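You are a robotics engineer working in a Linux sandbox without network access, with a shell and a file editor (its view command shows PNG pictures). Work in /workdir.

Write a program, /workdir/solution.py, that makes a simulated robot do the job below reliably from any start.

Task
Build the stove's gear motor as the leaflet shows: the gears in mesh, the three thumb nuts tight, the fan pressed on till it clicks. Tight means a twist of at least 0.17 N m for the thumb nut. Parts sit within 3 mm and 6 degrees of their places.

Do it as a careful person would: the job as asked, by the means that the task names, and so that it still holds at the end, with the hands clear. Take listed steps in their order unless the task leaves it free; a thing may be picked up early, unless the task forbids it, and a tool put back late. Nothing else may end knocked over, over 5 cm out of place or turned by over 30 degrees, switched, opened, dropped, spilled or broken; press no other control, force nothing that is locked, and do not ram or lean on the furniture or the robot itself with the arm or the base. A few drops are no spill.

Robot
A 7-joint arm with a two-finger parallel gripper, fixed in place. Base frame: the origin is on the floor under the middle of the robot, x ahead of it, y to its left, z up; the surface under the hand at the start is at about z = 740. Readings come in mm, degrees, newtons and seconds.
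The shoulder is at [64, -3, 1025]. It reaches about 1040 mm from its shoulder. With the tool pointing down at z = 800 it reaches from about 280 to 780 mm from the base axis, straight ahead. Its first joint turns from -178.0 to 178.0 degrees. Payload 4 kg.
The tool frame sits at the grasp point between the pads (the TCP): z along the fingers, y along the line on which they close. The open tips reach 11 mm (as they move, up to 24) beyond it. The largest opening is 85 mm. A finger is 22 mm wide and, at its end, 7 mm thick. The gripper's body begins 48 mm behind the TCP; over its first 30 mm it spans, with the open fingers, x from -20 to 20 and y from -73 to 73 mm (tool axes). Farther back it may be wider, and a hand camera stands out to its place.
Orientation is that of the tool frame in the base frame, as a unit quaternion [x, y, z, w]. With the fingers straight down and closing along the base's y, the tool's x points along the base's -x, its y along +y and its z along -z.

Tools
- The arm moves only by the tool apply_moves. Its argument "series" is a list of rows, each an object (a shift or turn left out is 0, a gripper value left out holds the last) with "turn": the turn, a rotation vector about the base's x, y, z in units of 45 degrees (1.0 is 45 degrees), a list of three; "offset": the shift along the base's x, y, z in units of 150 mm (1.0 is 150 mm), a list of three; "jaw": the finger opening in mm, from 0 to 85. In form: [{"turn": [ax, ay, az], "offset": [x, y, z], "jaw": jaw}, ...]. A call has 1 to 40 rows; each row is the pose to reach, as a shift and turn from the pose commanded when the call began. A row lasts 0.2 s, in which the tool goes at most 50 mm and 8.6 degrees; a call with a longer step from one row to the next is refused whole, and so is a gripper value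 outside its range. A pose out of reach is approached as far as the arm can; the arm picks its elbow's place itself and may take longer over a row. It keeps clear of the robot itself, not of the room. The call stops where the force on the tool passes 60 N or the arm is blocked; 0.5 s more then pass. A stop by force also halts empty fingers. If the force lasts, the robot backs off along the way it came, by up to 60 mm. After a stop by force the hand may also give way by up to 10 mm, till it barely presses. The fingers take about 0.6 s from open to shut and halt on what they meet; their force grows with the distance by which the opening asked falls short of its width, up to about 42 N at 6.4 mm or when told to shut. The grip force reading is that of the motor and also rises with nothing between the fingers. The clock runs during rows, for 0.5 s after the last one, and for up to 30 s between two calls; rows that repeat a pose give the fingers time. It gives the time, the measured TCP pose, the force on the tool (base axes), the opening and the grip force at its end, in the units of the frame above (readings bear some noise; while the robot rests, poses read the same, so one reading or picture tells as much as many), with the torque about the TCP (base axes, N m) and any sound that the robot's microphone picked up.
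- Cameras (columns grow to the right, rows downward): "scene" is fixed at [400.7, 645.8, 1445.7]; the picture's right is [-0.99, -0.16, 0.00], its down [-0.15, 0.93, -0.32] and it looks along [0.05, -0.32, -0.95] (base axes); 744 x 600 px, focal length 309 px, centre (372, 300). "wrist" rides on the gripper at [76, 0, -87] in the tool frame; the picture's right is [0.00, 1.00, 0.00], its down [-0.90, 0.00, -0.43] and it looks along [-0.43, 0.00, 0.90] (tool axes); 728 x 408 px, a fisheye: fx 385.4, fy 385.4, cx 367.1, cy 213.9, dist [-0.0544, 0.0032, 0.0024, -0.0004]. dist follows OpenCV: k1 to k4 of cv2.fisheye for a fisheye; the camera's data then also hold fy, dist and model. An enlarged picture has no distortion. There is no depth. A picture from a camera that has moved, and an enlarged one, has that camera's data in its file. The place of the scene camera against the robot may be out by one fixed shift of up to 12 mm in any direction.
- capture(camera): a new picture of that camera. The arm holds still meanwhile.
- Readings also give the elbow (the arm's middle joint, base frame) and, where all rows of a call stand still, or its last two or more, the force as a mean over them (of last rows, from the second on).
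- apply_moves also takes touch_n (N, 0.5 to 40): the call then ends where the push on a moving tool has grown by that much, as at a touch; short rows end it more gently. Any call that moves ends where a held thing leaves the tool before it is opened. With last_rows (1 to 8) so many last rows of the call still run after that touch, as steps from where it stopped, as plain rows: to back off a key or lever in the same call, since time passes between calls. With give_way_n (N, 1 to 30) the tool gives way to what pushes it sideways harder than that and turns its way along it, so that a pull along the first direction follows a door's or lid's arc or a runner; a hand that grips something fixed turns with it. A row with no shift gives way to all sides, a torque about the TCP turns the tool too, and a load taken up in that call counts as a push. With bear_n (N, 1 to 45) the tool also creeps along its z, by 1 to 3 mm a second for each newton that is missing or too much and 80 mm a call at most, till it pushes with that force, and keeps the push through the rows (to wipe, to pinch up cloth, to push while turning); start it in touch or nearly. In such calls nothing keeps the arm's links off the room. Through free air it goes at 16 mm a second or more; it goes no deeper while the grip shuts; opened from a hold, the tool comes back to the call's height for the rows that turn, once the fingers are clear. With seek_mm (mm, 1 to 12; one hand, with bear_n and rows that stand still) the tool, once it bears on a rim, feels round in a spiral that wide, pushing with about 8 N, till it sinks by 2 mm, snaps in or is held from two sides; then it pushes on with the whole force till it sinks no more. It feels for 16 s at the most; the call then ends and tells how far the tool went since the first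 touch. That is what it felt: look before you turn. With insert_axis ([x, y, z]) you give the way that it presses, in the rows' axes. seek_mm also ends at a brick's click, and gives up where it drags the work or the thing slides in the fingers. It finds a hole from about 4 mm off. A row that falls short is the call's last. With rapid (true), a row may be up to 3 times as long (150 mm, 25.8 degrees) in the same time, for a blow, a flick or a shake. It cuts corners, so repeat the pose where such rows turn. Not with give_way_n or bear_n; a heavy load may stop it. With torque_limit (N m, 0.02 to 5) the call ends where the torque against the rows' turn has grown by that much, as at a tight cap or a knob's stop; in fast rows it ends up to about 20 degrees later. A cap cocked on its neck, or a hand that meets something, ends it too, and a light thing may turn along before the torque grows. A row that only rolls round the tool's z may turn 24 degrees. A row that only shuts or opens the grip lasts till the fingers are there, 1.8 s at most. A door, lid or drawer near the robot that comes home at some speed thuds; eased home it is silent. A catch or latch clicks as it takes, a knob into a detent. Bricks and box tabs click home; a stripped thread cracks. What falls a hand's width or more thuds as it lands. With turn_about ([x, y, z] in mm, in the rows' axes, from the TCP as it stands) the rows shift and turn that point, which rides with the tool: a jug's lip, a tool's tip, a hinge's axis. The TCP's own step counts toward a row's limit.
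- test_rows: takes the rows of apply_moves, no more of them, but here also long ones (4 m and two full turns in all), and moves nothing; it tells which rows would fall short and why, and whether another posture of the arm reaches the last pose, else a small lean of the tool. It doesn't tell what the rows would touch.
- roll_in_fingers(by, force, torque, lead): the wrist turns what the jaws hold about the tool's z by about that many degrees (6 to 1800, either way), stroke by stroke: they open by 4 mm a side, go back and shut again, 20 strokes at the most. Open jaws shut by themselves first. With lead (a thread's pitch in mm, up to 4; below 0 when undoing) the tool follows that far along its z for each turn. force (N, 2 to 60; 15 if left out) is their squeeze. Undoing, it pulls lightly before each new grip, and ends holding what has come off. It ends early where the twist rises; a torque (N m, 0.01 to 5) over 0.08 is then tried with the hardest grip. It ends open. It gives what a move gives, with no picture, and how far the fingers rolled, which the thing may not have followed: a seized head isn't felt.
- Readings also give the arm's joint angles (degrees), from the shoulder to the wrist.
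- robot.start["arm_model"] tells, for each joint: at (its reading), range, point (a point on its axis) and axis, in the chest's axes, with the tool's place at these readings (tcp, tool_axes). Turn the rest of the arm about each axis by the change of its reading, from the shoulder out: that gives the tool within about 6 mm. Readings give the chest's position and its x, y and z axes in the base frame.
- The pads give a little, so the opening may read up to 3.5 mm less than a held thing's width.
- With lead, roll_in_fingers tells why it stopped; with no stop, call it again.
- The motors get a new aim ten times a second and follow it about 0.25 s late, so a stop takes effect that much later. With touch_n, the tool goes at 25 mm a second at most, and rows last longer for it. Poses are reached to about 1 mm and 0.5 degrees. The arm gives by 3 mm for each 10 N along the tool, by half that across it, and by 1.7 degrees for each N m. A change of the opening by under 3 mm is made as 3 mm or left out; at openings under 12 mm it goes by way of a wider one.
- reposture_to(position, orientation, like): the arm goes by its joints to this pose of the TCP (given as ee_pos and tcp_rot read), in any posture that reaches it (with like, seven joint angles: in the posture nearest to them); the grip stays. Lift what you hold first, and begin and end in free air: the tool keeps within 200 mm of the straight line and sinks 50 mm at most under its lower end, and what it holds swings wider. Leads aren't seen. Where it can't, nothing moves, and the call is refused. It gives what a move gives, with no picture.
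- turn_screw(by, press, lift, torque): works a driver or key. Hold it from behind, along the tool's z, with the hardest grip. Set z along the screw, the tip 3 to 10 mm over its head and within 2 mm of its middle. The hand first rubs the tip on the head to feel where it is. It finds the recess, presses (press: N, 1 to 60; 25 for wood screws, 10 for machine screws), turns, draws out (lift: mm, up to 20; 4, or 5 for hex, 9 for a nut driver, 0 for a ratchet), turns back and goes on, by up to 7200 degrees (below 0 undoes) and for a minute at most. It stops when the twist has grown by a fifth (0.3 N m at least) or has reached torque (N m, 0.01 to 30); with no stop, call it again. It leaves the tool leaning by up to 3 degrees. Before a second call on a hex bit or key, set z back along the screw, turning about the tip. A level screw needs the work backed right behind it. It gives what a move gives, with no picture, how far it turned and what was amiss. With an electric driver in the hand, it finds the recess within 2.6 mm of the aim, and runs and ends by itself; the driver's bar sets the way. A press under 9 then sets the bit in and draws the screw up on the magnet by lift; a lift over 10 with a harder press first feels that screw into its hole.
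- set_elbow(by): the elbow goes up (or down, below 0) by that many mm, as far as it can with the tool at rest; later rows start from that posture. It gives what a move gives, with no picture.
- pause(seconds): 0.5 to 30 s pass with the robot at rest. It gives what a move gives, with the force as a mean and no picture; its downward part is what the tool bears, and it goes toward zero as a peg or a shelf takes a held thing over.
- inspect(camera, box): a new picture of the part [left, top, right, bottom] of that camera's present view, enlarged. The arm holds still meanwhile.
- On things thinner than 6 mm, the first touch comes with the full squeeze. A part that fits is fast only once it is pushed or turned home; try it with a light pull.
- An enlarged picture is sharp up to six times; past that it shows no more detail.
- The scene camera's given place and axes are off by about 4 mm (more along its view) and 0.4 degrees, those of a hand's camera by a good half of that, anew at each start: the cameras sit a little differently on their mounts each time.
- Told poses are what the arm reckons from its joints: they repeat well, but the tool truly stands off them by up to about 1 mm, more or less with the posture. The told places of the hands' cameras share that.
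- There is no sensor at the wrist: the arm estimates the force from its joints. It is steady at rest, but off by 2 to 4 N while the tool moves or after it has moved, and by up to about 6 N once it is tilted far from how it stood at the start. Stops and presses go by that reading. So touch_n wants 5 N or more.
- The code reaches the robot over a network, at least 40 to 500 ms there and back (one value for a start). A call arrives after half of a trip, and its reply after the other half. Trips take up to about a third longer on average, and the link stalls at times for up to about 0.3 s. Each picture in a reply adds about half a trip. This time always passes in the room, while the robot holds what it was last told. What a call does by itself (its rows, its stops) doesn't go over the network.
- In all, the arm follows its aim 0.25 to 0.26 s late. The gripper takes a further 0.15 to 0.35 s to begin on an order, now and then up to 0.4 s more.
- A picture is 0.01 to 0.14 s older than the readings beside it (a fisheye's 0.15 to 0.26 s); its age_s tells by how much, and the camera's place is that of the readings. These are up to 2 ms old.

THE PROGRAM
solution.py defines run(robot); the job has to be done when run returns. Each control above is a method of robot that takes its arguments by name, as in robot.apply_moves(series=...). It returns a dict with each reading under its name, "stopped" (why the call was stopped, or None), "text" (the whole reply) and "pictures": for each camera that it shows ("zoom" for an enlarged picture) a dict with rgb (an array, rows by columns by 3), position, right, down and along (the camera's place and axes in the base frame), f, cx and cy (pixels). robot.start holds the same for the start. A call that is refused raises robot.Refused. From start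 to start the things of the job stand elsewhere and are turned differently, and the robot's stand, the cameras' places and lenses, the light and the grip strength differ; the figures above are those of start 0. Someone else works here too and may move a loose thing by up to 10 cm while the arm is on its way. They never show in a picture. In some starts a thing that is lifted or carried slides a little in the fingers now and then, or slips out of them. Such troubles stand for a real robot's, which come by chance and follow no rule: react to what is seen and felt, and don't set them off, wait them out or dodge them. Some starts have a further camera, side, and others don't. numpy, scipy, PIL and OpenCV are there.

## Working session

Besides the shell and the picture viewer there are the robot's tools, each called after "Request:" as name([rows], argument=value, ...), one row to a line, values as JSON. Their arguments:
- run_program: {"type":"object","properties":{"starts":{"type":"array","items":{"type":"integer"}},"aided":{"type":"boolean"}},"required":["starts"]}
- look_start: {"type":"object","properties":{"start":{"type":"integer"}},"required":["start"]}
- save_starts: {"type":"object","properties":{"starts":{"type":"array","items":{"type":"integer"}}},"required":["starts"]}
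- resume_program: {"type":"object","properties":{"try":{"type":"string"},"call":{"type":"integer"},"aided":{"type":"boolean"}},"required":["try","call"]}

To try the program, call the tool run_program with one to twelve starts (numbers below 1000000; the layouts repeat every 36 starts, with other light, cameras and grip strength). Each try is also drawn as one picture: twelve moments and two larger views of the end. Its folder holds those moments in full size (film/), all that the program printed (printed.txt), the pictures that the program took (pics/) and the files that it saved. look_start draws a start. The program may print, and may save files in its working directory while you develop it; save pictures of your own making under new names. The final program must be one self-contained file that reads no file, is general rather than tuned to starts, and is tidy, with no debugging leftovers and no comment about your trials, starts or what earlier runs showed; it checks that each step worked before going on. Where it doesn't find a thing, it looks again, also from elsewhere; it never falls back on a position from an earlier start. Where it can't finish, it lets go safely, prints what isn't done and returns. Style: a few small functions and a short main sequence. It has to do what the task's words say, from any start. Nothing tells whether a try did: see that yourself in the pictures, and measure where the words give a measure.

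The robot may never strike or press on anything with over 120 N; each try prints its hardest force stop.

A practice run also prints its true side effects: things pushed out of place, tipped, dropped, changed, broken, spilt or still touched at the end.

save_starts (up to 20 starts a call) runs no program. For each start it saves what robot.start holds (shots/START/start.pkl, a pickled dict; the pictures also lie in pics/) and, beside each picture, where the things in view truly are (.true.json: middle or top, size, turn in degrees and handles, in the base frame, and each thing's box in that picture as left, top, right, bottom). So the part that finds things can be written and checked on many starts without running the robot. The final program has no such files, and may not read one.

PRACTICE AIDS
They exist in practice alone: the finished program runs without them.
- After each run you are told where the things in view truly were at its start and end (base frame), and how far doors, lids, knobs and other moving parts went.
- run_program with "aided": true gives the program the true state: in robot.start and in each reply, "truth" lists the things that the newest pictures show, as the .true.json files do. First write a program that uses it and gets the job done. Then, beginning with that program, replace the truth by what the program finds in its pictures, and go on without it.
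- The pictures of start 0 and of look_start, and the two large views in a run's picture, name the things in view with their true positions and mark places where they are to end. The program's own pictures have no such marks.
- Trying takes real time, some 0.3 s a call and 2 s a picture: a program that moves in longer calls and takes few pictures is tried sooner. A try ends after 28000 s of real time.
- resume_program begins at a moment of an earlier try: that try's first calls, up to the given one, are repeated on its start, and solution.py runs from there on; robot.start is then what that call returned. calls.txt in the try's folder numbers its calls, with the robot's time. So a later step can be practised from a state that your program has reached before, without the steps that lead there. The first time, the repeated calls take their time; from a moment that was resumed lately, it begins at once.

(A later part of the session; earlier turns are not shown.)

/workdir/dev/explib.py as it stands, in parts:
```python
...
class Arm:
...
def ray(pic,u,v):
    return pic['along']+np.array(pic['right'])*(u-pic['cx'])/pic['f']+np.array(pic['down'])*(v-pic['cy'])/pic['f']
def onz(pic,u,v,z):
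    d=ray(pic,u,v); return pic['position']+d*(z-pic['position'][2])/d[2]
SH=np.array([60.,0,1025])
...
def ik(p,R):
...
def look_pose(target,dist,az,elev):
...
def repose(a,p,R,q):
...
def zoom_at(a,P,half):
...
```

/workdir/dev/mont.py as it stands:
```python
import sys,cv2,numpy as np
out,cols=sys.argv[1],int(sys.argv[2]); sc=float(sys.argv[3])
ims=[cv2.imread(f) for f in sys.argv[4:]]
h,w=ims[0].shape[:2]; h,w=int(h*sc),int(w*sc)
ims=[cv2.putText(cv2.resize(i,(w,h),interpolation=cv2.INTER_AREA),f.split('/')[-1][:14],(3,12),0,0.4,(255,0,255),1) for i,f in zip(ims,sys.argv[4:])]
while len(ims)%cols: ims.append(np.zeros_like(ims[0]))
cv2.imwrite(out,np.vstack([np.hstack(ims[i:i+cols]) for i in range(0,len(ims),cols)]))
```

Request:
run_program(starts=[11], aided=true)

```text
start 11: the program ran to its end; ended at 258 s after 129 calls; force stops 0; side effects: none; picture: runs/007_start11/film.png
truly, at the start (base frame, mm): flanged bush middle [686.0, -7.0, 747.0], turned 140.0 degrees; output gear middle [576.0, -394.0, 781.0], turned -73.0 degrees; brass gear middle [415.0, -110.0, 759.0], turned 28.0 degrees; nylon gear middle [414.0, -500.0, 756.0], turned -82.0 degrees; spacer sleeve middle [704.0, -218.0, 765.0], turned -51.0 degrees; spacer sleeve middle [537.0, -449.0, 765.0], turned 157.0 degrees; spacer sleeve middle [490.0, -75.0, 777.0], turned -85.0 degrees; motor rotor middle [628.0, -339.0, 780.0], turned -136.0 degrees; top plate middle [249.0, -602.0, 775.0], turned -133.0 degrees; motor coil middle [2.0, -510.0, 754.0], turned 44.0 degrees; bearing bridge middle [145.0, -477.0, 771.0], turned -98.0 degrees; thumb nut middle [52.0, -452.0, 747.0], turned 35.0 degrees; thumb nut middle [79.0, -722.0, 747.0], turned 107.0 degrees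; thumb nut middle [-48.0, -610.0, 747.0], turned -54.0 degrees; cooling fan middle [219.0, -404.0, 757.0], turned 93.0 degrees; peg board middle [565.0, -136.0, 761.0], turned -139.0 degrees
truly, at the end (base frame, mm): flanged bush middle [686.0, -7.0, 747.0], turned 140.0 degrees; output gear middle [576.0, -394.0, 781.0], turned -73.0 degrees; brass gear middle [415.0, -110.0, 759.0], turned 28.0 degrees; nylon gear middle [414.0, -500.0, 756.0], turned -82.0 degrees; spacer sleeve middle [704.0, -218.0, 765.0], turned -51.0 degrees; spacer sleeve middle [537.0, -449.0, 765.0], turned 157.0 degrees; spacer sleeve middle [490.0, -75.0, 777.0], turned -85.0 degrees; motor rotor middle [628.0, -339.0, 780.0], turned -136.0 degrees; top plate middle [249.0, -602.0, 775.0], turned -133.0 degrees; motor coil middle [2.0, -510.0, 754.0], turned 44.0 degrees; bearing bridge middle [145.0, -477.0, 771.0], turned -98.0 degrees; thumb nut middle [52.0, -452.0, 747.0], turned 35.0 degrees; thumb nut middle [79.0, -722.0, 747.0], turned 107.0 degrees; thumb nut middle [-48.0, -610.0, 747.0], turned -54.0 degrees; cooling fan middle [219.0, -404.0, 757.0], turned 93.0 degrees; parts board middle [175.0, -576.0, 752.0], turned -133.0 degrees
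0.   2.  60.  -0.  80.   6.] [-0.   0.3 -0.1] 100.5
motor coil 0 55
[-66.  48.   0.  82.  34.  69.  49.] [-63.  48.   7.  82.  29.  68.  53.] [ 0.1  0.4 -0.6] 106.3
motor coil 90 30
[-123.   55.    0.   66.  -28.   81.  -46.] [-122.   54.    2.   67.  -30.   81.  -45.] [0.  0.3 0. ] 115.4
motor coil -90 30
[-58.  38.   0. 138. 101.  46.  59.] [-77.  41. -26. 137. 100.  62.  63.] [ 0.4  0.1 -0. ] 126.0
motor coil 160 25
[-115.   28.    0.  109.  -29.   38.  -92.] [-121.   29.   -9.  109.  -22.   36.  -99.] [ 0.1 -0.5 -0.2] 139.2
motor coil -140 45
[-83.  14.   0. 120. -11.  22.  20.] [-82.  14.   1. 120. -12.  22.  21.] [ 0.  -0.3 -0.3] 148.2
bearing bridge 0 89
[-79.  45.   0.  67.   1.  78.   5.] [-78.  45.   2.  66.  -0.  78.   6.] [-0.5 -0.1  0. ] 154.0
bearing bridge 0 55
[-48.  44.   0.  87.  33.  69.  47.] [-46.  44.   5.  87.  30.  68.  50.] [-0.5 -0.6  0.2] 159.4
bearing bridge 90 30
[-108.   50.    0.   73.  -28.   80.  -44.] [-107.   50.    3.   73.  -30.   80.  -43.] [-0.6  0.8 -0.2] 167.6
bearing bridge -90 30
[-30.  42.   0. 138.  90.  55.  74.] [-45.  45. -20. 137.  90.  69.  74.] [-0.1  0.1 -0.2] 178.2
bearing bridge 160 25
[-100.   24.    0.  113.  -29.   39.  -91.] [-97.  23.   4. 113. -31.  40. -89.] [-0.2  0.9  0.3] 191.1
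bearing bridge -140 45
[-95.  14.   0. 127. -18.  15.  28.] [-97.  14.  -3. 128. -15.  15.  25.] [-0.6  0.2  0. ] 199.9
thumb nut 0 89
[-90.  42.   0.  77.   1.  70.   6.] [-89.  42.   2.  77.  -0.  70.   6.] [-0.4  0.6 -0.2] 205.5
thumb nut 0 55
[-57.  43.   0.  95.  35.  64.  42.] [-53.  43.   7.  95.  30.  61.  46.] [-0.6  0.5 -0.5] 211.0
thumb nut 90 30
[-121.   49.    0.   80.  -28.   75.  -40.] [-119.   49.    2.   80.  -29.   75.  -39.] [ 0.7 -0.   0.2] 219.3
thumb nut -90 30
skip thumb nut 160 25
[-113.   24.    0.  120.  -34.   34.  -83.] [-110.   24.    5.  120.  -37.   36.  -80.] [-0.2  0.3 -0.5] 224.8
thumb nut -140 45
[-72.  11.   0. 129. -16.  16.  25.] [-70.  10.   3. 130. -17.  16.  26.] [ 0.7 -0.3 -0.4] 233.3
cooling fan 0 89
[-67.  39.   0.  81.   1.  69.   5.] [-66.  39.   2.  80.  -0.  70.   7.] [ 0.2 -0.3  0.3] 238.8
cooling fan 0 55
[-34.  41.   0.  97.  34.  64.  41.] [-30.  41.   7.  97.  29.  62.  46.] [-0.5 -0.4 -0.4] 244.2
cooling fan 90 30
[-99.  47.   0.  84. -28.  74. -39.] [-98.  47.   2.  84. -29.  75. -37.] [-0.3  0.5 -0.3] 252.4
cooling fan -90 30
skip cooling fan 160 25
[-91.  21.   0. 122. -33.  35. -83.] [-99.  21.  -9. 122. -28.  33. -88.] [-0.6  0.5 -0.2] 258.3
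cooling fan -140 45
```

```bash
cd /workdir; R=$(ls -d runs/*start11|tail -1); cat $R/printed.txt; ls $R/pics/*.png | xargs -n1 basename | tr '\n' ' '
```

```text
[  9.  34.   0. 100.  33.  76. 127.] [  9.  34.   0. 101.  34.  76. 127.] [ 0.1 -0.2 -0.3] 15.9
side 85 [419.9, -109.4, 925.1] [0.217, 0.909, -0.346, -0.081] 85.0 0.2
side 30 [419.9, -109.4, 925.1] [0.217, 0.909, -0.346, -0.081] 29.7 0.0
side 0 [419.9, -109.4, 925.1] [0.217, 0.909, -0.346, -0.081] 0.0 35.1
[  9.  34.   0. 100.  33.  76.  37.] [ 12.  34.   4. 100.  32.  75.  38.] [-0.5  0.3 -0.4] 29.4
front 85 [419.2, -108.7, 925.0] [0.796, 0.489, -0.305, 0.186] 84.7 0.0
front 30 [419.2, -108.7, 925.0] [0.796, 0.489, -0.305, 0.186] 30.1 0.1
front 0 [419.2, -108.7, 925.0] [0.796, 0.489, -0.305, 0.186] 0.0 34.9
[-74.  30.   0.  93.  -5.  32.  10.] [-74.  30.   1.  93.  -6.  32.  11.] [ 0.2  0.9 -0.4] 45.5
top plate 0 89
skip top plate 0 55
[-48.  61.   0.  47.  32.  85.  64.] [-46.  62.   5.  47.  28.  84.  66.] [ 0.7 -0.4 -0.3] 51.3
top plate 90 30
[-96.  72.   0.  24. -31. 101. -63.] [-93.  72.  16.  25. -45. 103. -60.] [-0.5 -0.1 -0.3] 61.9
top plate -90 30
[-59.  30.   0. 125. 123.  21.  33.] [-81.  34. -30. 124. 111.  36.  49.] [ 0.8 -0.2  0.4] 73.0
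top plate 160 25
[ -87.   38.    0.   86.  -22.   49. -107.] [ -85.   38.    4.   85.  -25.   50. -105.] [-0.6  0.2  0.6] 85.5
top plate -140 45
[-99.  19.   0. 117. -12.  20.  20.] [-103.   20.   -4.  117.   -8.   20.   17.] [ 0.1  0.2 -0.2] 94.5
motor coil 0 89
[-95.  50.   0.  60.   1.  80.   5.] [-94.  50.   2.  60.  -0.  80.   6.] [-0.   0.3 -0.1] 100.5
motor coil 0 55
[-66.  48.   0.  82.  34.  69.  49.] [-63.  48.   7.  82.  29.  68.  53.] [ 0.1  0.4 -0.6] 106.3
motor coil 90 30
[-123.   55.    0.   66.  -28.   81.  -46.] [-122.   54.    2.   67.  -30.   81.  -45.] [0.  0.3 0. ] 115.4
motor coil -90 30
[-58.  38.   0. 138. 101.  46.  59.] [-77.  41. -26. 137. 100.  62.  63.] [ 0.4  0.1 -0. ] 126.0
motor coil 160 25
[-115.   28.    0.  109.  -29.   38.  -92.] [-121.   29.   -9.  109.  -22.   36.  -99.] [ 0.1 -0.5 -0.2] 139.2
motor coil -140 45
[-83.  14.   0. 120. -11.  22.  20.] [-82.  14.   1. 120. -12.  22.  21.] [ 0.  -0.3 -0.3] 148.2
bearing bridge 0 89
[-79.  45.   0.  67.   1.  78.   5.] [-78.  45.   2.  66.  -0.  78.   6.] [-0.5 -0.1  0. ] 154.0
bearing bridge 0 55
[-48.  44.   0.  87.  33.  69.  47.] [-46.  44.   5.  87.  30.  68.  50.] [-0.5 -0.6  0.2] 159.4
bearing bridge 90 30
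[-108.   50.    0.   73.  -28.   80.  -44.] [-107.   50.    3.   73.  -30.   80.  -43.] [-0.6  0.8 -0.2] 167.6
bearing bridge -90 30
[-30.  42.   0. 138.  90.  55.  74.] [-45.  45. -20. 137.  90.  69.  74.] [-0.1  0.1 -0.2] 178.2
bearing bridge 160 25
[-100.   24.    0.  113.  -29.   39.  -91.] [-97.  23.   4. 113. -31.  40. -89.] [-0.2  0.9  0.3] 191.1
bearing bridge -140 45
[-95.  14.   0. 127. -18.  15.  28.] [-97.  14.  -3. 128. -15.  15.  25.] [-0.6  0.2  0. ] 199.9
thumb nut 0 89
[-90.  42.   0.  77.   1.  70.   6.] [-89.  42.   2.  77.  -0.  70.   6.] [-0.4  0.6 -0.2] 205.5
thumb nut 0 55
[-57.  43.   0.  95.  35.  64.  42.] [-53.  43.   7.  95.  30.  61.  46.] [-0.6  0.5 -0.5] 211.0
thumb nut 90 30
[-121.   49.    0.   80.  -28.   75.  -40.] [-119.   49.    2.   80.  -29.   75.  -39.] [ 0.7 -0.   0.2] 219.3
thumb nut -90 30
skip thumb nut 160 25
[-113.   24.    0.  120.  -34.   34.  -83.] [-110.   24.    5.  120.  -37.   36.  -80.] [-0.2  0.3 -0.5] 224.8
thumb nut -140 45
[-72.  11.   0. 129. -16.  16.  25.] [-70.  10.   3. 130. -17.  16.  26.] [ 0.7 -0.3 -0.4] 233.3
cooling fan 0 89
[-67.  39.   0.  81.   1.  69.   5.] [-66.  39.   2.  80.  -0.  70.   7.] [ 0.2 -0.3  0.3] 238.8
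cooling fan 0 55
[-34.  41.   0.  97.  34.  64.  41.] [-30.  41.   7.  97.  29.  62.  46.] [-0.5 -0.4 -0.4] 244.2
cooling fan 90 30
[-99.  47.   0.  84. -28.  74. -39.] [-98.  47.   2.  84. -29.  75. -37.] [-0.3  0.5 -0.3] 252.4
cooling fan -90 30
skip cooling fan 160 25
[-91.  21.   0. 122. -33.  35. -83.] [-99.  21.  -9. 122. -28.  33. -88.] [-0.6  0.5 -0.2] 258.3
cooling fan -140 45
000_scene.png 000_wrist.png 005_zoom.png 008_zoom.png 010_zoom.png 016_zoom.png 017_wrist.png 020_zoom.png 021_wrist.png 023_zoom.png 024_wrist.png 031_zoom.png 036_zoom.png 041_zoom.png 046_zoom.png 051_zoom.png 056_zoom.png 061_zoom.png 066_zoom.png 071_zoom.png 076_zoom.png 081_zoom.png 086_zoom.png 090_zoom.png 095_zoom.png 100_zoom.png 105_zoom.png 110_zoom.png 114_zoom.png 119_zoom.png 124_zoom.png 128_zoom.png 133_zoom.png 137_zoom.png 142_zoom.png 146_zoom.png 151_zoom.png 155_zoom.png 
```

```bash
cd /workdir; P=runs/007_start11/pics; python3 dev/mont.py view/a.png 5 0.5 $(ls $P/*zoom.png | tail -27 | head -25); python3 dev/mont.py view/b.png 3 0.8 $P/005_zoom.png $P/016_zoom.png $P/023_zoom.png
```

```text
(no output)
```

View /workdir/view/a.png

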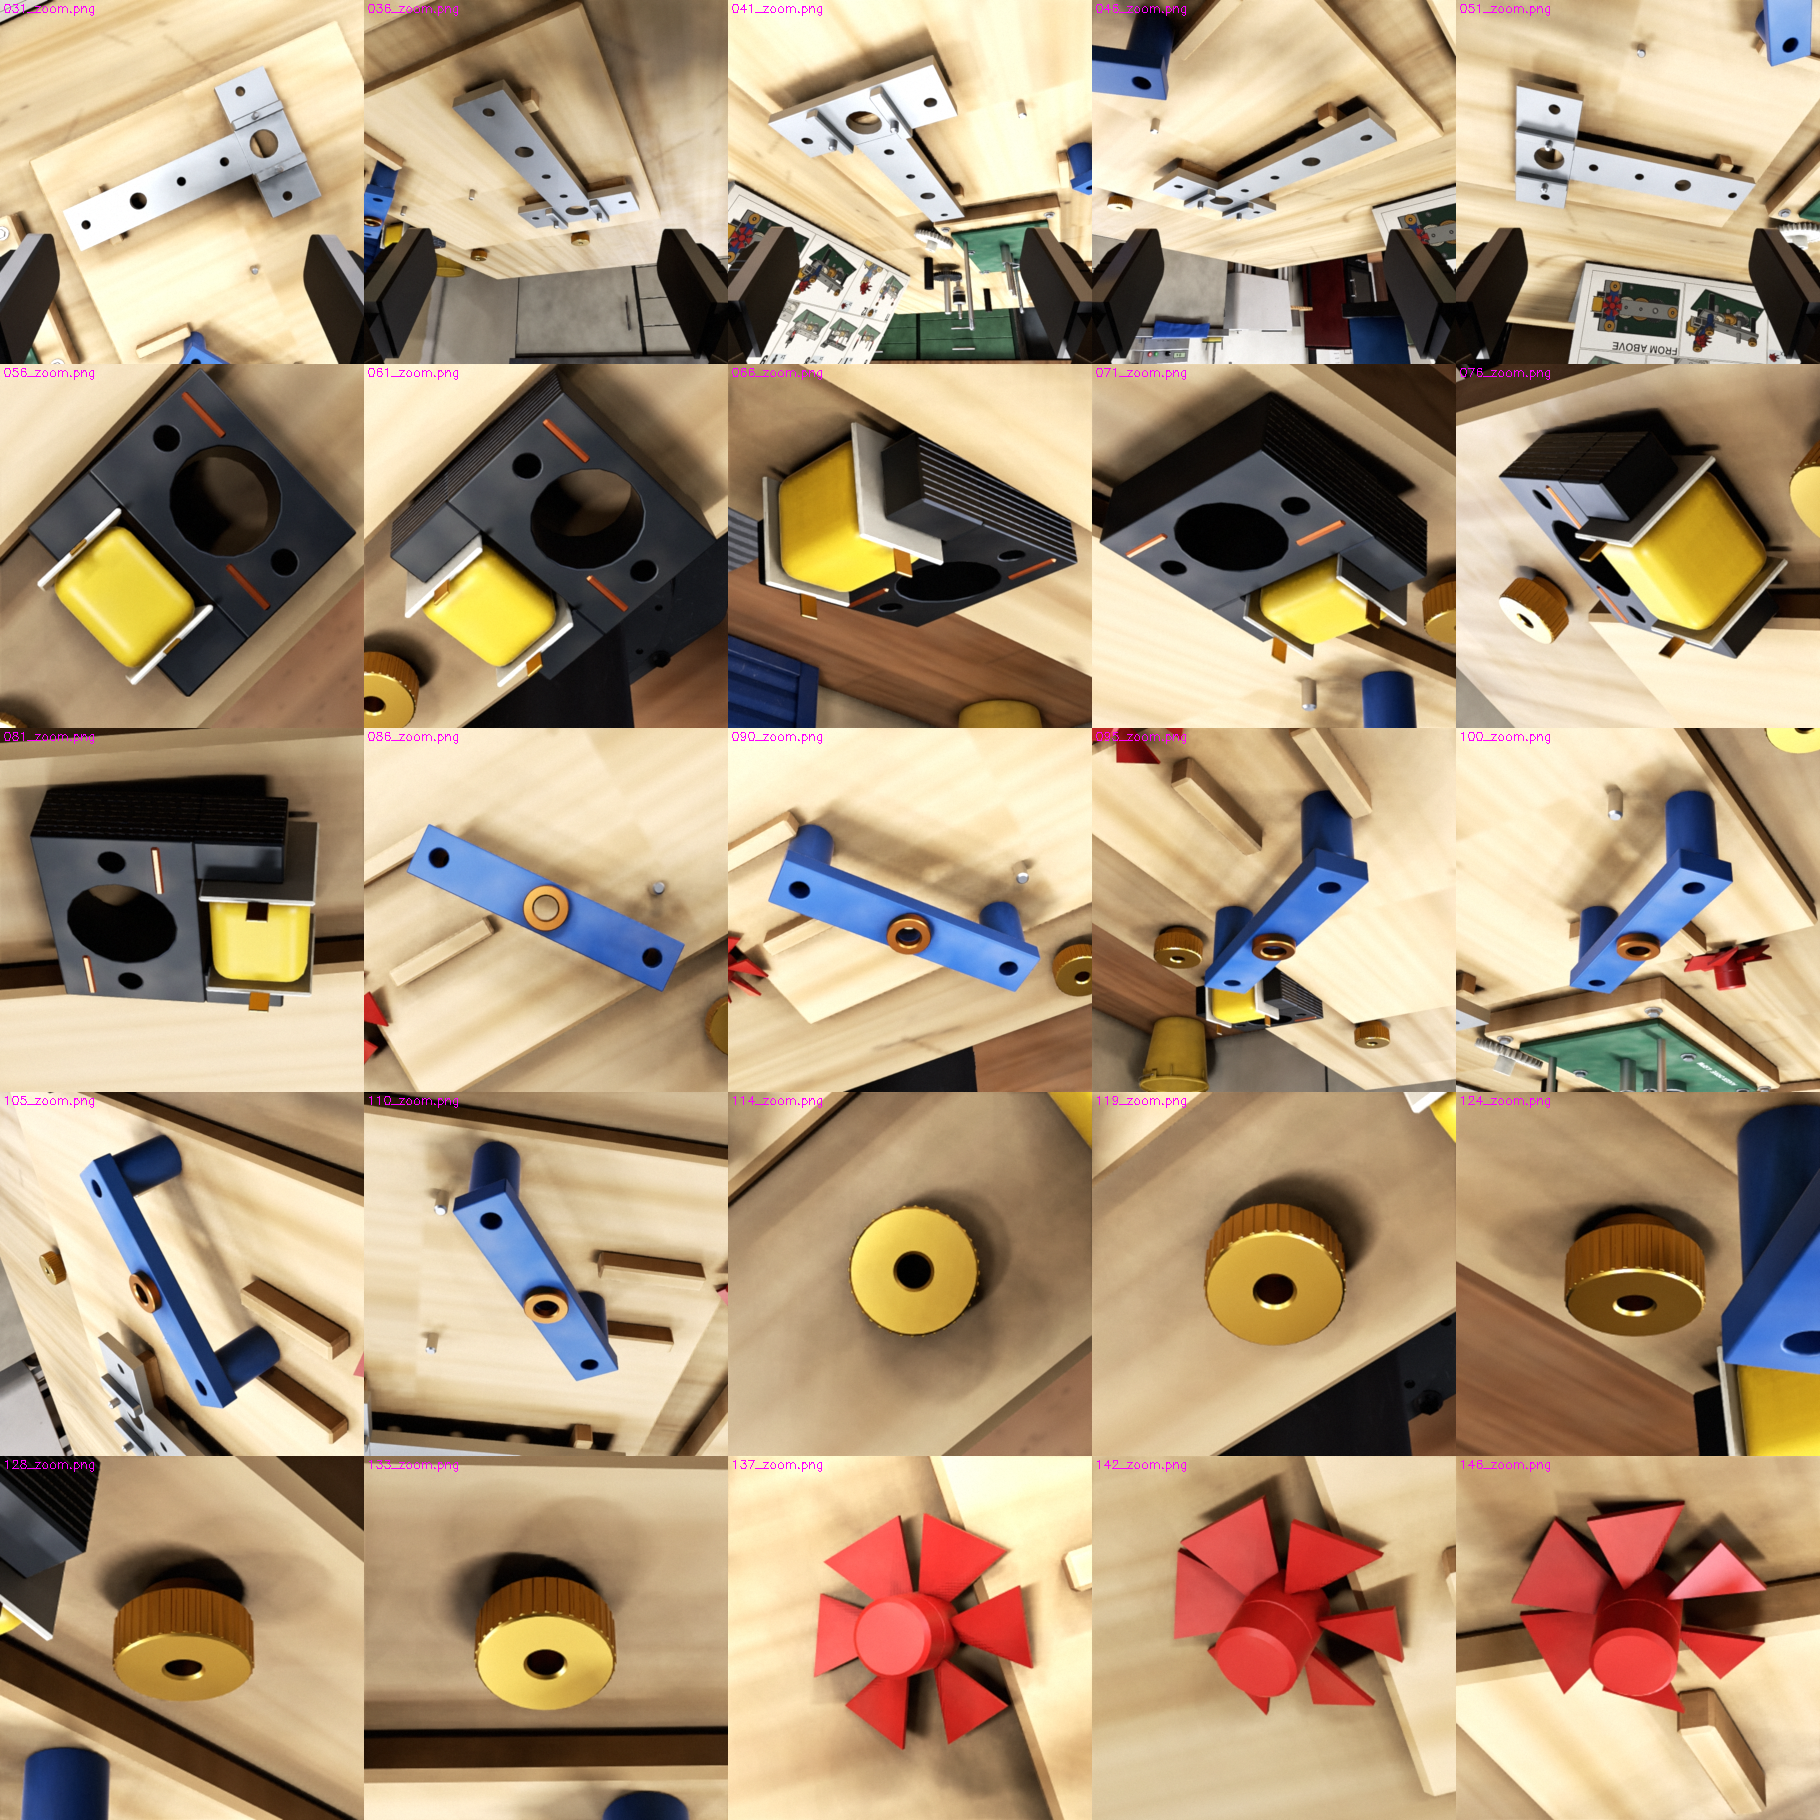

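View /workdir/view/b.png

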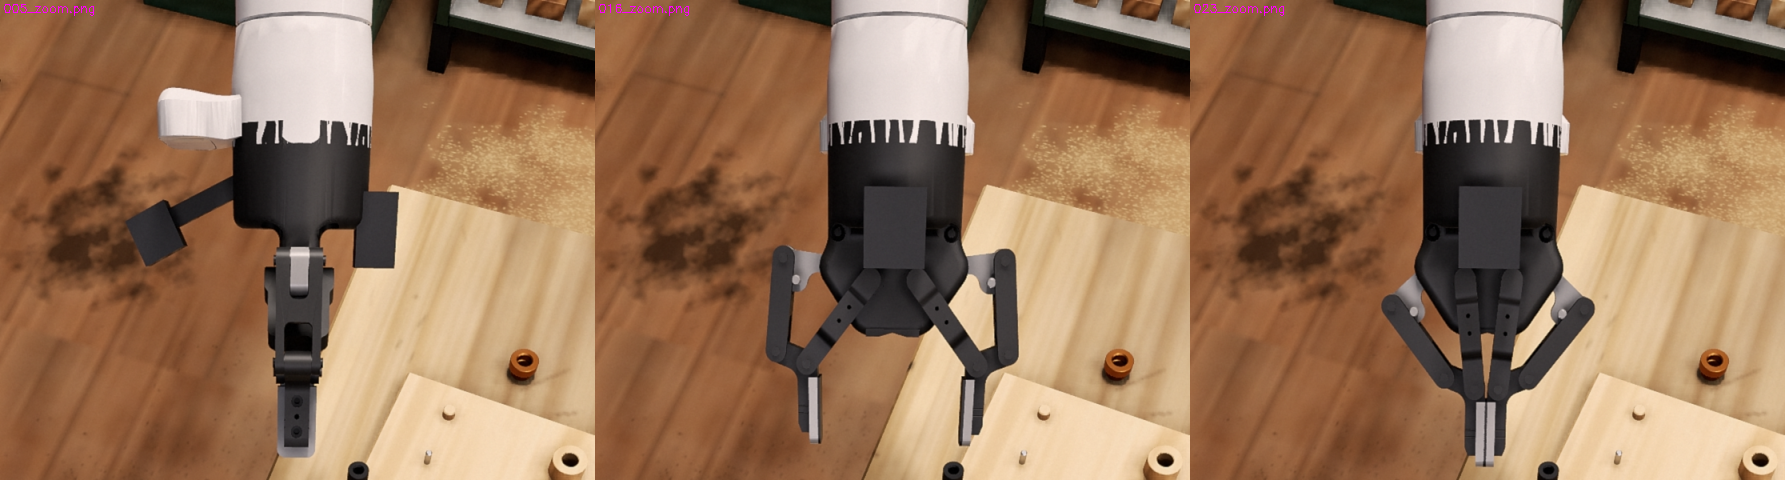

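```bash
cd /workdir
mkdir -p src; cat > src/10_math.py <<'E'
import itertools

import cv2
import numpy as np
from numpy.lib.stride_tricks import sliding_window_view
from scipy import ndimage
from scipy.spatial.transform import Rotation

# ---------------------------------------------------------------- frames (mm, degrees)

X, Y, Z = np.eye(3)
TABLE = 740.0


def unit(v):
    return v / np.maximum(np.linalg.norm(v, axis=-1, keepdims=True), 1e-12)


def frame(rot=np.eye(3), at=(0, 0, 0)):
    pose = np.eye(4)
    pose[:3, :3], pose[:3, 3] = rot, at
    return pose


def shift(x, y, z):
    return frame(at=(x, y, z))


def turn(rotvec):
    return frame(cv2.Rodrigues(np.radians(np.asarray(rotvec, float)))[0])


def inverse(pose):
    return frame(pose[:3, :3].T, -pose[:3, :3].T @ pose[:3, 3])


def carry(pose, points):
    return np.asarray(points, float) @ pose[:3, :3].T + pose[:3, 3]


def moved(pose, by):
    return shift(*by) @ pose


def nudged(pose, x):
    """The pose shifted by x[:3] and turned by x[3:6] along its own axes."""
    return pose @ frame(turn(x[3:6])[:3, :3], x[:3])


def turn_between(a, b):
    """The rotation vector, in the outer frame, that takes pose a's axes to pose b's."""
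    return Rotation.from_matrix(b[:3, :3] @ a[:3, :3].T).as_rotvec(degrees=True)


def angle(a, b):
    return np.degrees(np.arccos(np.clip(unit(a) @ unit(b), -1, 1)))


def angle_about(a, b, axis):
    return np.degrees(np.arctan2(np.cross(a, b) @ axis, a @ b - (a @ axis) * (b @ axis)))


def swing(a, b):
    """The least turn that takes direction a to direction b."""
    axis = np.cross(a, b)
    if np.linalg.norm(axis) < 1e-9:
        axis = np.cross(a, X if abs(a[0]) < 0.9 else Y)
    return turn(unit(axis) * angle(a, b))


def heading(azimuth, elevation=0.0):
    a, e = np.radians([azimuth, elevation])
    return np.array([np.cos(a) * np.cos(e), np.sin(a) * np.cos(e), np.sin(e)])


def bearing(v):
    return np.degrees(np.arctan2(v[1], v[0]))

E
cat > src/20_shape.py <<'E'

# ---------------------------------------------------------------- shapes

class Shape:
    """Upright rods (x, y, radius, foot, top) and blocks (x0, x1, y0, y1, z0, z1) with their edges.

    rings (x, y, radius, z) and paths (lists of corners) are further edges on them;
    cores are rods that hide what is behind them but show no clean edge themselves.
    """

    def __init__(self, rods=(), blocks=(), rings=(), paths=(), cores=(), pitch=1.5):
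        self.pitch = pitch
        self.shafts = np.array(rods, float).reshape(-1, 5)
        self.rods = np.array([*rods, *cores], float).reshape(-1, 5)
        self.blocks = np.array(blocks, float).reshape(-1, 3, 2)
        rims = [(x, y, r, z) for x, y, r, *ends in rods for z in ends]
        lines = [pair for path in paths for pair in zip(path, path[1:])]
        for block in self.blocks:
            corners = np.array(list(itertools.product(*block)))
            lines += [(a, b) for a, b in itertools.combinations(corners, 2) if (a != b).sum() == 1]
        pieces = [self.ring(*ring) for ring in [*rims, *rings]] + [self.line(*pair) for pair in lines]
        self.points, self.tangents = map(np.vstack, zip(*pieces))

    def ring(self, x, y, r, z):
        a = np.linspace(0, 2 * np.pi, max(12, int(2 * np.pi * r / self.pitch)), endpoint=False)
        c, s = np.cos(a), np.sin(a)
        return np.c_[x + r * c, y + r * s, z + 0 * a], np.c_[-s, c, 0 * a]

    def line(self, a, b):
        a, b = np.asarray(a, float), np.asarray(b, float)
        n = max(1, int(np.linalg.norm(b - a) / self.pitch))
        return a + np.outer((np.arange(n) + 0.5) / n, b - a), np.tile(unit(b - a), (n, 1))

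    def hides(self, points, eye, skin=-0.15):
        """Which points have one of the solids, grown by skin, between them and the eye."""
        p, d = points[:, None], (eye - points)[:, None] + 1e-9
        a, b = (self.blocks[..., 0] - skin - p) / d, (self.blocks[..., 1] + skin - p) / d
        by_block = np.minimum(a, b).max(2).clip(0) < np.maximum(a, b).min(2).clip(None, 1)
        q, flat = p[..., :2] - self.rods[:, :2], (d[..., :2] ** 2).sum(2)
        mid = -(q * d[..., :2]).sum(2) / flat
        half = np.sqrt((mid ** 2 - ((q ** 2).sum(2) - (self.rods[:, 2] + skin) ** 2) / flat).clip(0))
        a, b = (self.rods[:, 3] - skin - p[..., 2]) / d[..., 2], (self.rods[:, 4] + skin - p[..., 2]) / d[..., 2]
        enter = np.maximum(mid - half, np.minimum(a, b)).clip(0)
        leave = np.minimum(mid + half, np.maximum(a, b)).clip(None, 1)
        return by_block.any(1) | (enter < leave).any(1)

    def edges(self, eye, every=1):
        """The edge points that show from the eye, with their tangents."""
        pieces = [(self.points, self.tangents)]
        for x, y, r, foot, top in self.shafts:
            away = np.hypot(eye[0] - x, eye[1] - y)
            if away > 1.5 * r:
                for side in (-1, 1):
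                    a = np.arctan2(eye[1] - y, eye[0] - x) + side * np.arccos(r / away)
                    xy = (x + r * np.cos(a), y + r * np.sin(a))
                    pieces.append(self.line((*xy, foot), (*xy, top)))
        points, tangents = (np.vstack(piece)[::every] for piece in zip(*pieces))
        shown = ~self.hides(points, eye)
        return points[shown], tangents[shown]

E
cat > dev/vw.py <<'E'
"dev helpers: load pictures, draw"
import json,glob,sys,os
import numpy as np, cv2
def load(path):
    p={k:(np.array(v) if isinstance(v,list) else v) for k,v in json.load(open(path.replace('.png','.json'))).items()}
    p['rgb']=cv2.imread(path)[:,:,::-1].copy(); return p
def tile(ims,cols,out,size=None):
    ims=list(ims)
    if size: ims=[cv2.resize(i,size,interpolation=cv2.INTER_AREA) for i in ims]
    while len(ims)%cols: ims.append(np.zeros_like(ims[0]))
    cv2.imwrite(out,np.vstack([np.hstack(ims[i:i+cols]) for i in range(0,len(ims),cols)])[:,:,::-1])
def ortho(pic,origin,ex,ey,half,scale=8,grid=5):
    "rectify picture on plane origin+ex*u+ey*v; half=(hu,hv) mm"
    u=np.arange(-half[0]*scale,half[0]*scale+1)/scale; v=np.arange(half[1]*scale,-half[1]*scale-1,-1)/scale
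    P=np.array(origin)+u[None,:,None]*np.array(ex)+v[:,None,None]*np.array(ey)-pic['position']
    z=P@pic['along']; mx=pic['cx']+pic['f']*(P@pic['right'])/z-0.5; my=pic['cy']+pic['f']*(P@pic['down'])/z-0.5
    im=cv2.remap(pic['rgb'],mx.astype('f4'),my.astype('f4'),cv2.INTER_LINEAR)
    if grid:
        o=im.copy()
        for k in np.arange(-1000,1000,grid):
            if abs(k)<=half[0]:
                x=int(round((k+half[0])*scale)); cv2.line(o,(x,0),(x,o.shape[0]),(0,160,255),1)
                if k%(2*grid)==0: cv2.putText(im,str(k),(x+1,10),0,0.35,(255,0,255),1);cv2.putText(o,str(k),(x+1,10),0,0.35,(255,0,255),1)
            if abs(k)<=half[1]:
                y=int(round((half[1]-k)*scale)); cv2.line(o,(0,y),(o.shape[1],y),(0,160,255),1)
                if k%(2*grid)==0: cv2.putText(im,str(k),(1,y-1),0,0.35,(255,0,255),1);cv2.putText(o,str(k),(1,y-1),0,0.35,(255,0,255),1)
        im=cv2.addWeighted(im,0.65,o,0.35,0)
    return im
E
cat > dev/e4.py <<'E'
def run(robot):
    a=Arm(robot)
    sc=robot.start['pictures']['scene']
    T={t['name']:t for t in robot.start['truth']}
    rgb=sc['rgb'].astype(float)
    g=((rgb[...,1]>1.25*rgb[...,0])&(rgb[...,1]>rgb[...,2])&(rgb[...,1]>40))
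    vs,us=np.nonzero(g); P=np.array([onz(sc,u,v,765) for u,v in zip(us,vs)])
    mid=(np.array(T['brass gear']['centre'])+T['top plate']['centre'])/2
    P=P[np.linalg.norm(P[:,:2]-mid[:2],axis=1)<260]; c=np.median(P,axis=0); print('base',c)
    az=np.degrees(np.arctan2(c[1],c[0]))
    c[2]=790
    for daz,el,d in ((0,89,330),(0,64,300),(90,64,300),(-90,64,300),(150,60,300),(90,35,300),(-90,35,300),(165,25,300),(-150,60,300)):
        lp=look_pose(c,d,az+daz,el)
        if lp is None or not repose(a,*lp): print('skip',daz,el); continue
        zoom_at(a,c,125)
    for n,t in T.items():
        if 'board' in n or n=='top plate':
            c=np.array(t['centre']); az=np.degrees(np.arctan2(c[1],c[0])); print(t)
            for daz,el,d in ((0,89,420),(90,50,400),(-90,50,400)):
                lp=look_pose(c,d,az+daz,el)
                if lp is None or not repose(a,*lp): print('skip',daz,el); continue
                zoom_at(a,c,200)
E
cat dev/explib.py dev/e4.py | sed 's/^    print(np.round(q).*//' > solution.py; for s in 11 16 18 20 21 28; do python3 -c "
import json
print($s,[(t['name'],t['centre'],t['yaw']) for t in json.load(open('shots/$s/pics/000_scene.true.json'))['things'] if 'board' in t['name'] or t['name']=='top plate'])"; done
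```

```text
11 [('top plate', [249.0, -602.0, 775.0], -133.0), ('peg board', [565.0, -136.0, 761.0], -139.0)]
16 [('top plate', [602.0, -256.0, 775.0], -89.0), ('parts board', [530.0, -289.0, 752.0], -89.0)]
18 [('top plate', [597.0, 313.0, 775.0], -39.0)]
20 [('top plate', [651.0, 208.0, 775.0], -45.0)]
21 [('top plate', [546.0, -373.0, 775.0], -90.0), ('peg board', [488.0, 176.0, 761.0], -93.0)]
28 [('top plate', [620.0, -41.0, 775.0], -85.0), ('peg board', [525.0, 482.0, 761.0], -92.0)]
```

Request:
run_program(starts=[11], aided=true)

```text
start 11: the program ran to its end; ended at 124 s after 48 calls; force stops 0; side effects: none; picture: runs/008_start11/film.png
truly, at the start (base frame, mm): flanged bush middle [686.0, -7.0, 747.0], turned 140.0 degrees; output gear middle [576.0, -394.0, 781.0], turned -73.0 degrees; brass gear middle [415.0, -110.0, 759.0], turned 28.0 degrees; nylon gear middle [414.0, -500.0, 756.0], turned -82.0 degrees; spacer sleeve middle [704.0, -218.0, 765.0], turned -51.0 degrees; spacer sleeve middle [537.0, -449.0, 765.0], turned 157.0 degrees; spacer sleeve middle [490.0, -75.0, 777.0], turned -85.0 degrees; motor rotor middle [628.0, -339.0, 780.0], turned -136.0 degrees; top plate middle [249.0, -602.0, 775.0], turned -133.0 degrees; motor coil middle [2.0, -510.0, 754.0], turned 44.0 degrees; bearing bridge middle [145.0, -477.0, 771.0], turned -98.0 degrees; thumb nut middle [52.0, -452.0, 747.0], turned 35.0 degrees; thumb nut middle [79.0, -722.0, 747.0], turned 107.0 degrees; thumb nut middle [-48.0, -610.0, 747.0], turned -54.0 degrees; cooling fan middle [219.0, -404.0, 757.0], turned 93.0 degrees; peg board middle [565.0, -136.0, 761.0], turned -139.0 degrees
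truly, at the end (base frame, mm): flanged bush middle [686.0, -7.0, 747.0], turned 140.0 degrees; output gear middle [576.0, -394.0, 781.0], turned -73.0 degrees; brass gear middle [415.0, -110.0, 759.0], turned 28.0 degrees; nylon gear middle [414.0, -500.0, 756.0], turned -82.0 degrees; spacer sleeve middle [704.0, -218.0, 765.0], turned -51.0 degrees; spacer sleeve middle [537.0, -449.0, 765.0], turned 157.0 degrees; spacer sleeve middle [490.0, -75.0, 777.0], turned -85.0 degrees; motor rotor middle [628.0, -339.0, 780.0], turned -136.0 degrees; top plate middle [249.0, -602.0, 775.0], turned -133.0 degrees; motor coil middle [2.0, -510.0, 754.0], turned 44.0 degrees; bearing bridge middle [145.0, -477.0, 771.0], turned -98.0 degrees; thumb nut middle [52.0, -452.0, 747.0], turned 35.0 degrees; thumb nut middle [79.0, -722.0, 747.0], turned 107.0 degrees; thumb nut middle [-48.0, -610.0, 747.0], turned -54.0 degrees; cooling fan middle [219.0, -404.0, 757.0], turned 93.0 degrees; peg board middle [565.0, -136.0, 761.0], turned -139.0 degrees
base [ 376.37841765 -482.70432232  765.        ]
{'name': 'top plate', 'centre': [249.0, -602.0, 775.0], 'size': [186.0, 110.0, 22.0], 'yaw': -133.0, 'tilt': 0, 'foot_top_z': [764.0, 786.0]}
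{'name': 'peg board', 'centre': [565.0, -136.0, 761.0], 'size': [260.0, 210.0, 42.0], 'yaw': -139.0, 'tilt': 0, 'foot_top_z': [740.0, 782.0]}
```

```bash
cd /workdir; R=$(ls -d runs/*start11|tail -1); ls $R/pics/*.png | xargs -n1 basename | tr '\n' ' '; python3 dev/mont.py view/a.png 5 0.5 $R/pics/*zoom.png
```

```text
000_scene.png 000_wrist.png 004_zoom.png 008_zoom.png 012_zoom.png 016_zoom.png 020_zoom.png 024_zoom.png 029_zoom.png 034_zoom.png 039_zoom.png 043_zoom.png 047_zoom.png 051_zoom.png 055_zoom.png 058_zoom.png 062_zoom.png 
```

View /workdir/view/a.png

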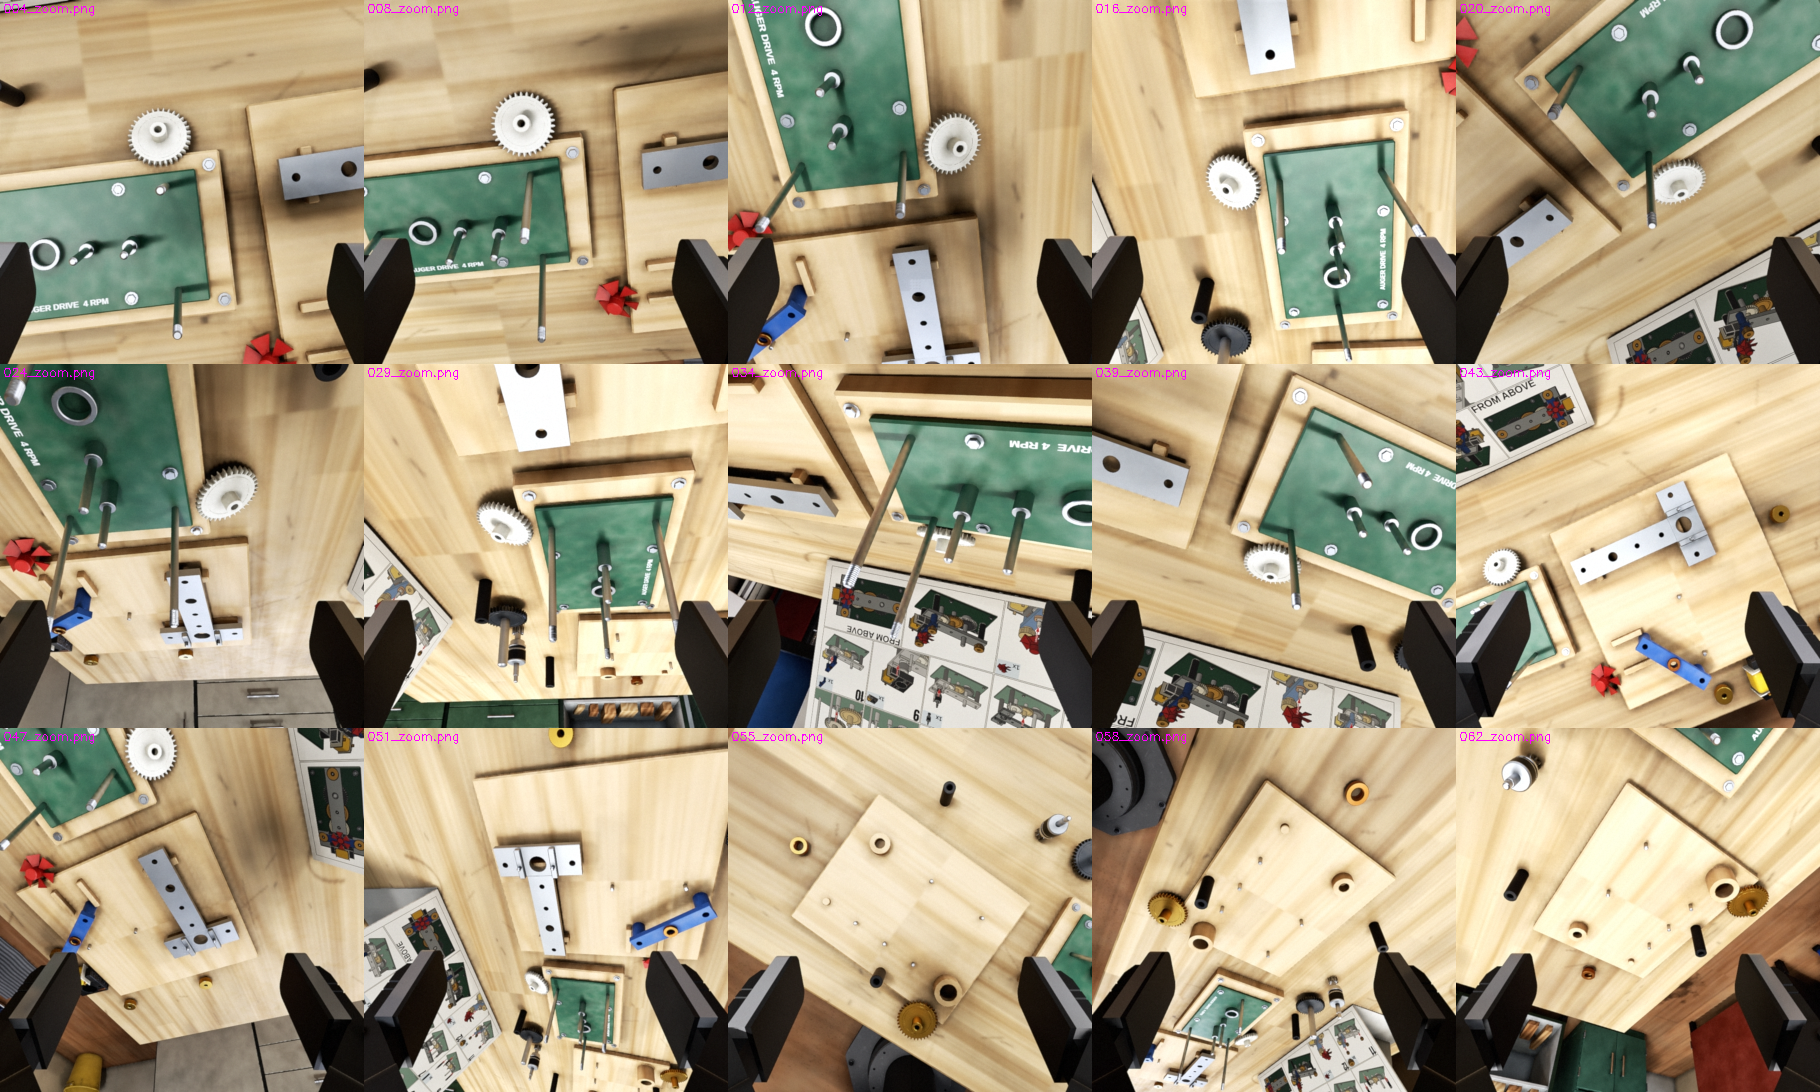

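```bash
cd /workdir; cat > dev/tri.py <<'E'
import sys; sys.path.insert(0,'dev')
from vw import *
from explib import ray,onz,unit
def tri(*obs):
    A=np.zeros((3,3));b=np.zeros(3)
    for p,u,v in obs:
        d=unit(ray(p,u,v)); M=np.eye(3)-np.outer(d,d); A+=M; b+=M@p['position']
    return np.linalg.solve(A,b)
if __name__=='__main__':
    P='runs/008_start11/pics/'
    a,b,c=load(P+'008_zoom.png'),load(P+'016_zoom.png'),load(P+'004_zoom.png')
    A=lambda x,y:(a,(x-364)*2,y*2); B=lambda x,y:(b,(x-1092)*2,y*2); C=lambda x,y:(c,x*2,y*2)
    pts={'ring':tri(A(423,232),B(1336,276)),'tipA':tri(A(525,238),B(1281,249)),'tipB':tri(A(542,338),B(1421,234)),'cornA':tri(A(558,157),B(1264,153)),'cornB':tri(A(570,260),B(1393,139)),'wA':tri(A(583,137),B(1244,127)),
    'p1':tri(A(449,260),C(75,262)),'p2':tri(A(494,259),C(124,257)),'c1':tri(A(460,231),C(87,251)),'c2':tri(A(498,237),C(129,247))}
    o=pts['ring']; ex=(pts['tipA']+pts['tipB'])/2-o; ex[2]=0; ex=unit(ex); ey=np.cross([0,0,1],ex)
    print(o,ex)
    for k,p in pts.items(): print(k,np.round([(p-o)@ex,(p-o)@ey,p[2]],1))
    o[2]=762
    tile([ortho(b,o+ex*30,ex,ey,(125,75),4,10),ortho(a,o+ex*30,ex,ey,(125,75),4,10)],1,'view/a.png')
E
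python3 dev/tri.py
```

```text
[ 430.23129163 -363.37419266  765.64195602] [-0.71231108 -0.70186389  0.        ]
ring [  0.    0.  765.6]
tipA [107.   44.8 859.4]
tipB [107.4 -44.8 858.8]
cornA [132.3  55.1 752.5]
cornB [133.2 -55.8 754.7]
wA [155.9  69.4 747.5]
p1 [ 3.660e+01 -2.000e-01  8.136e+02]
p2 [ 73.5  -0.  817.9]
c1 [3.630e+01 1.000e-01 7.714e+02]
c2 [ 74.    2.4 790.7]
```

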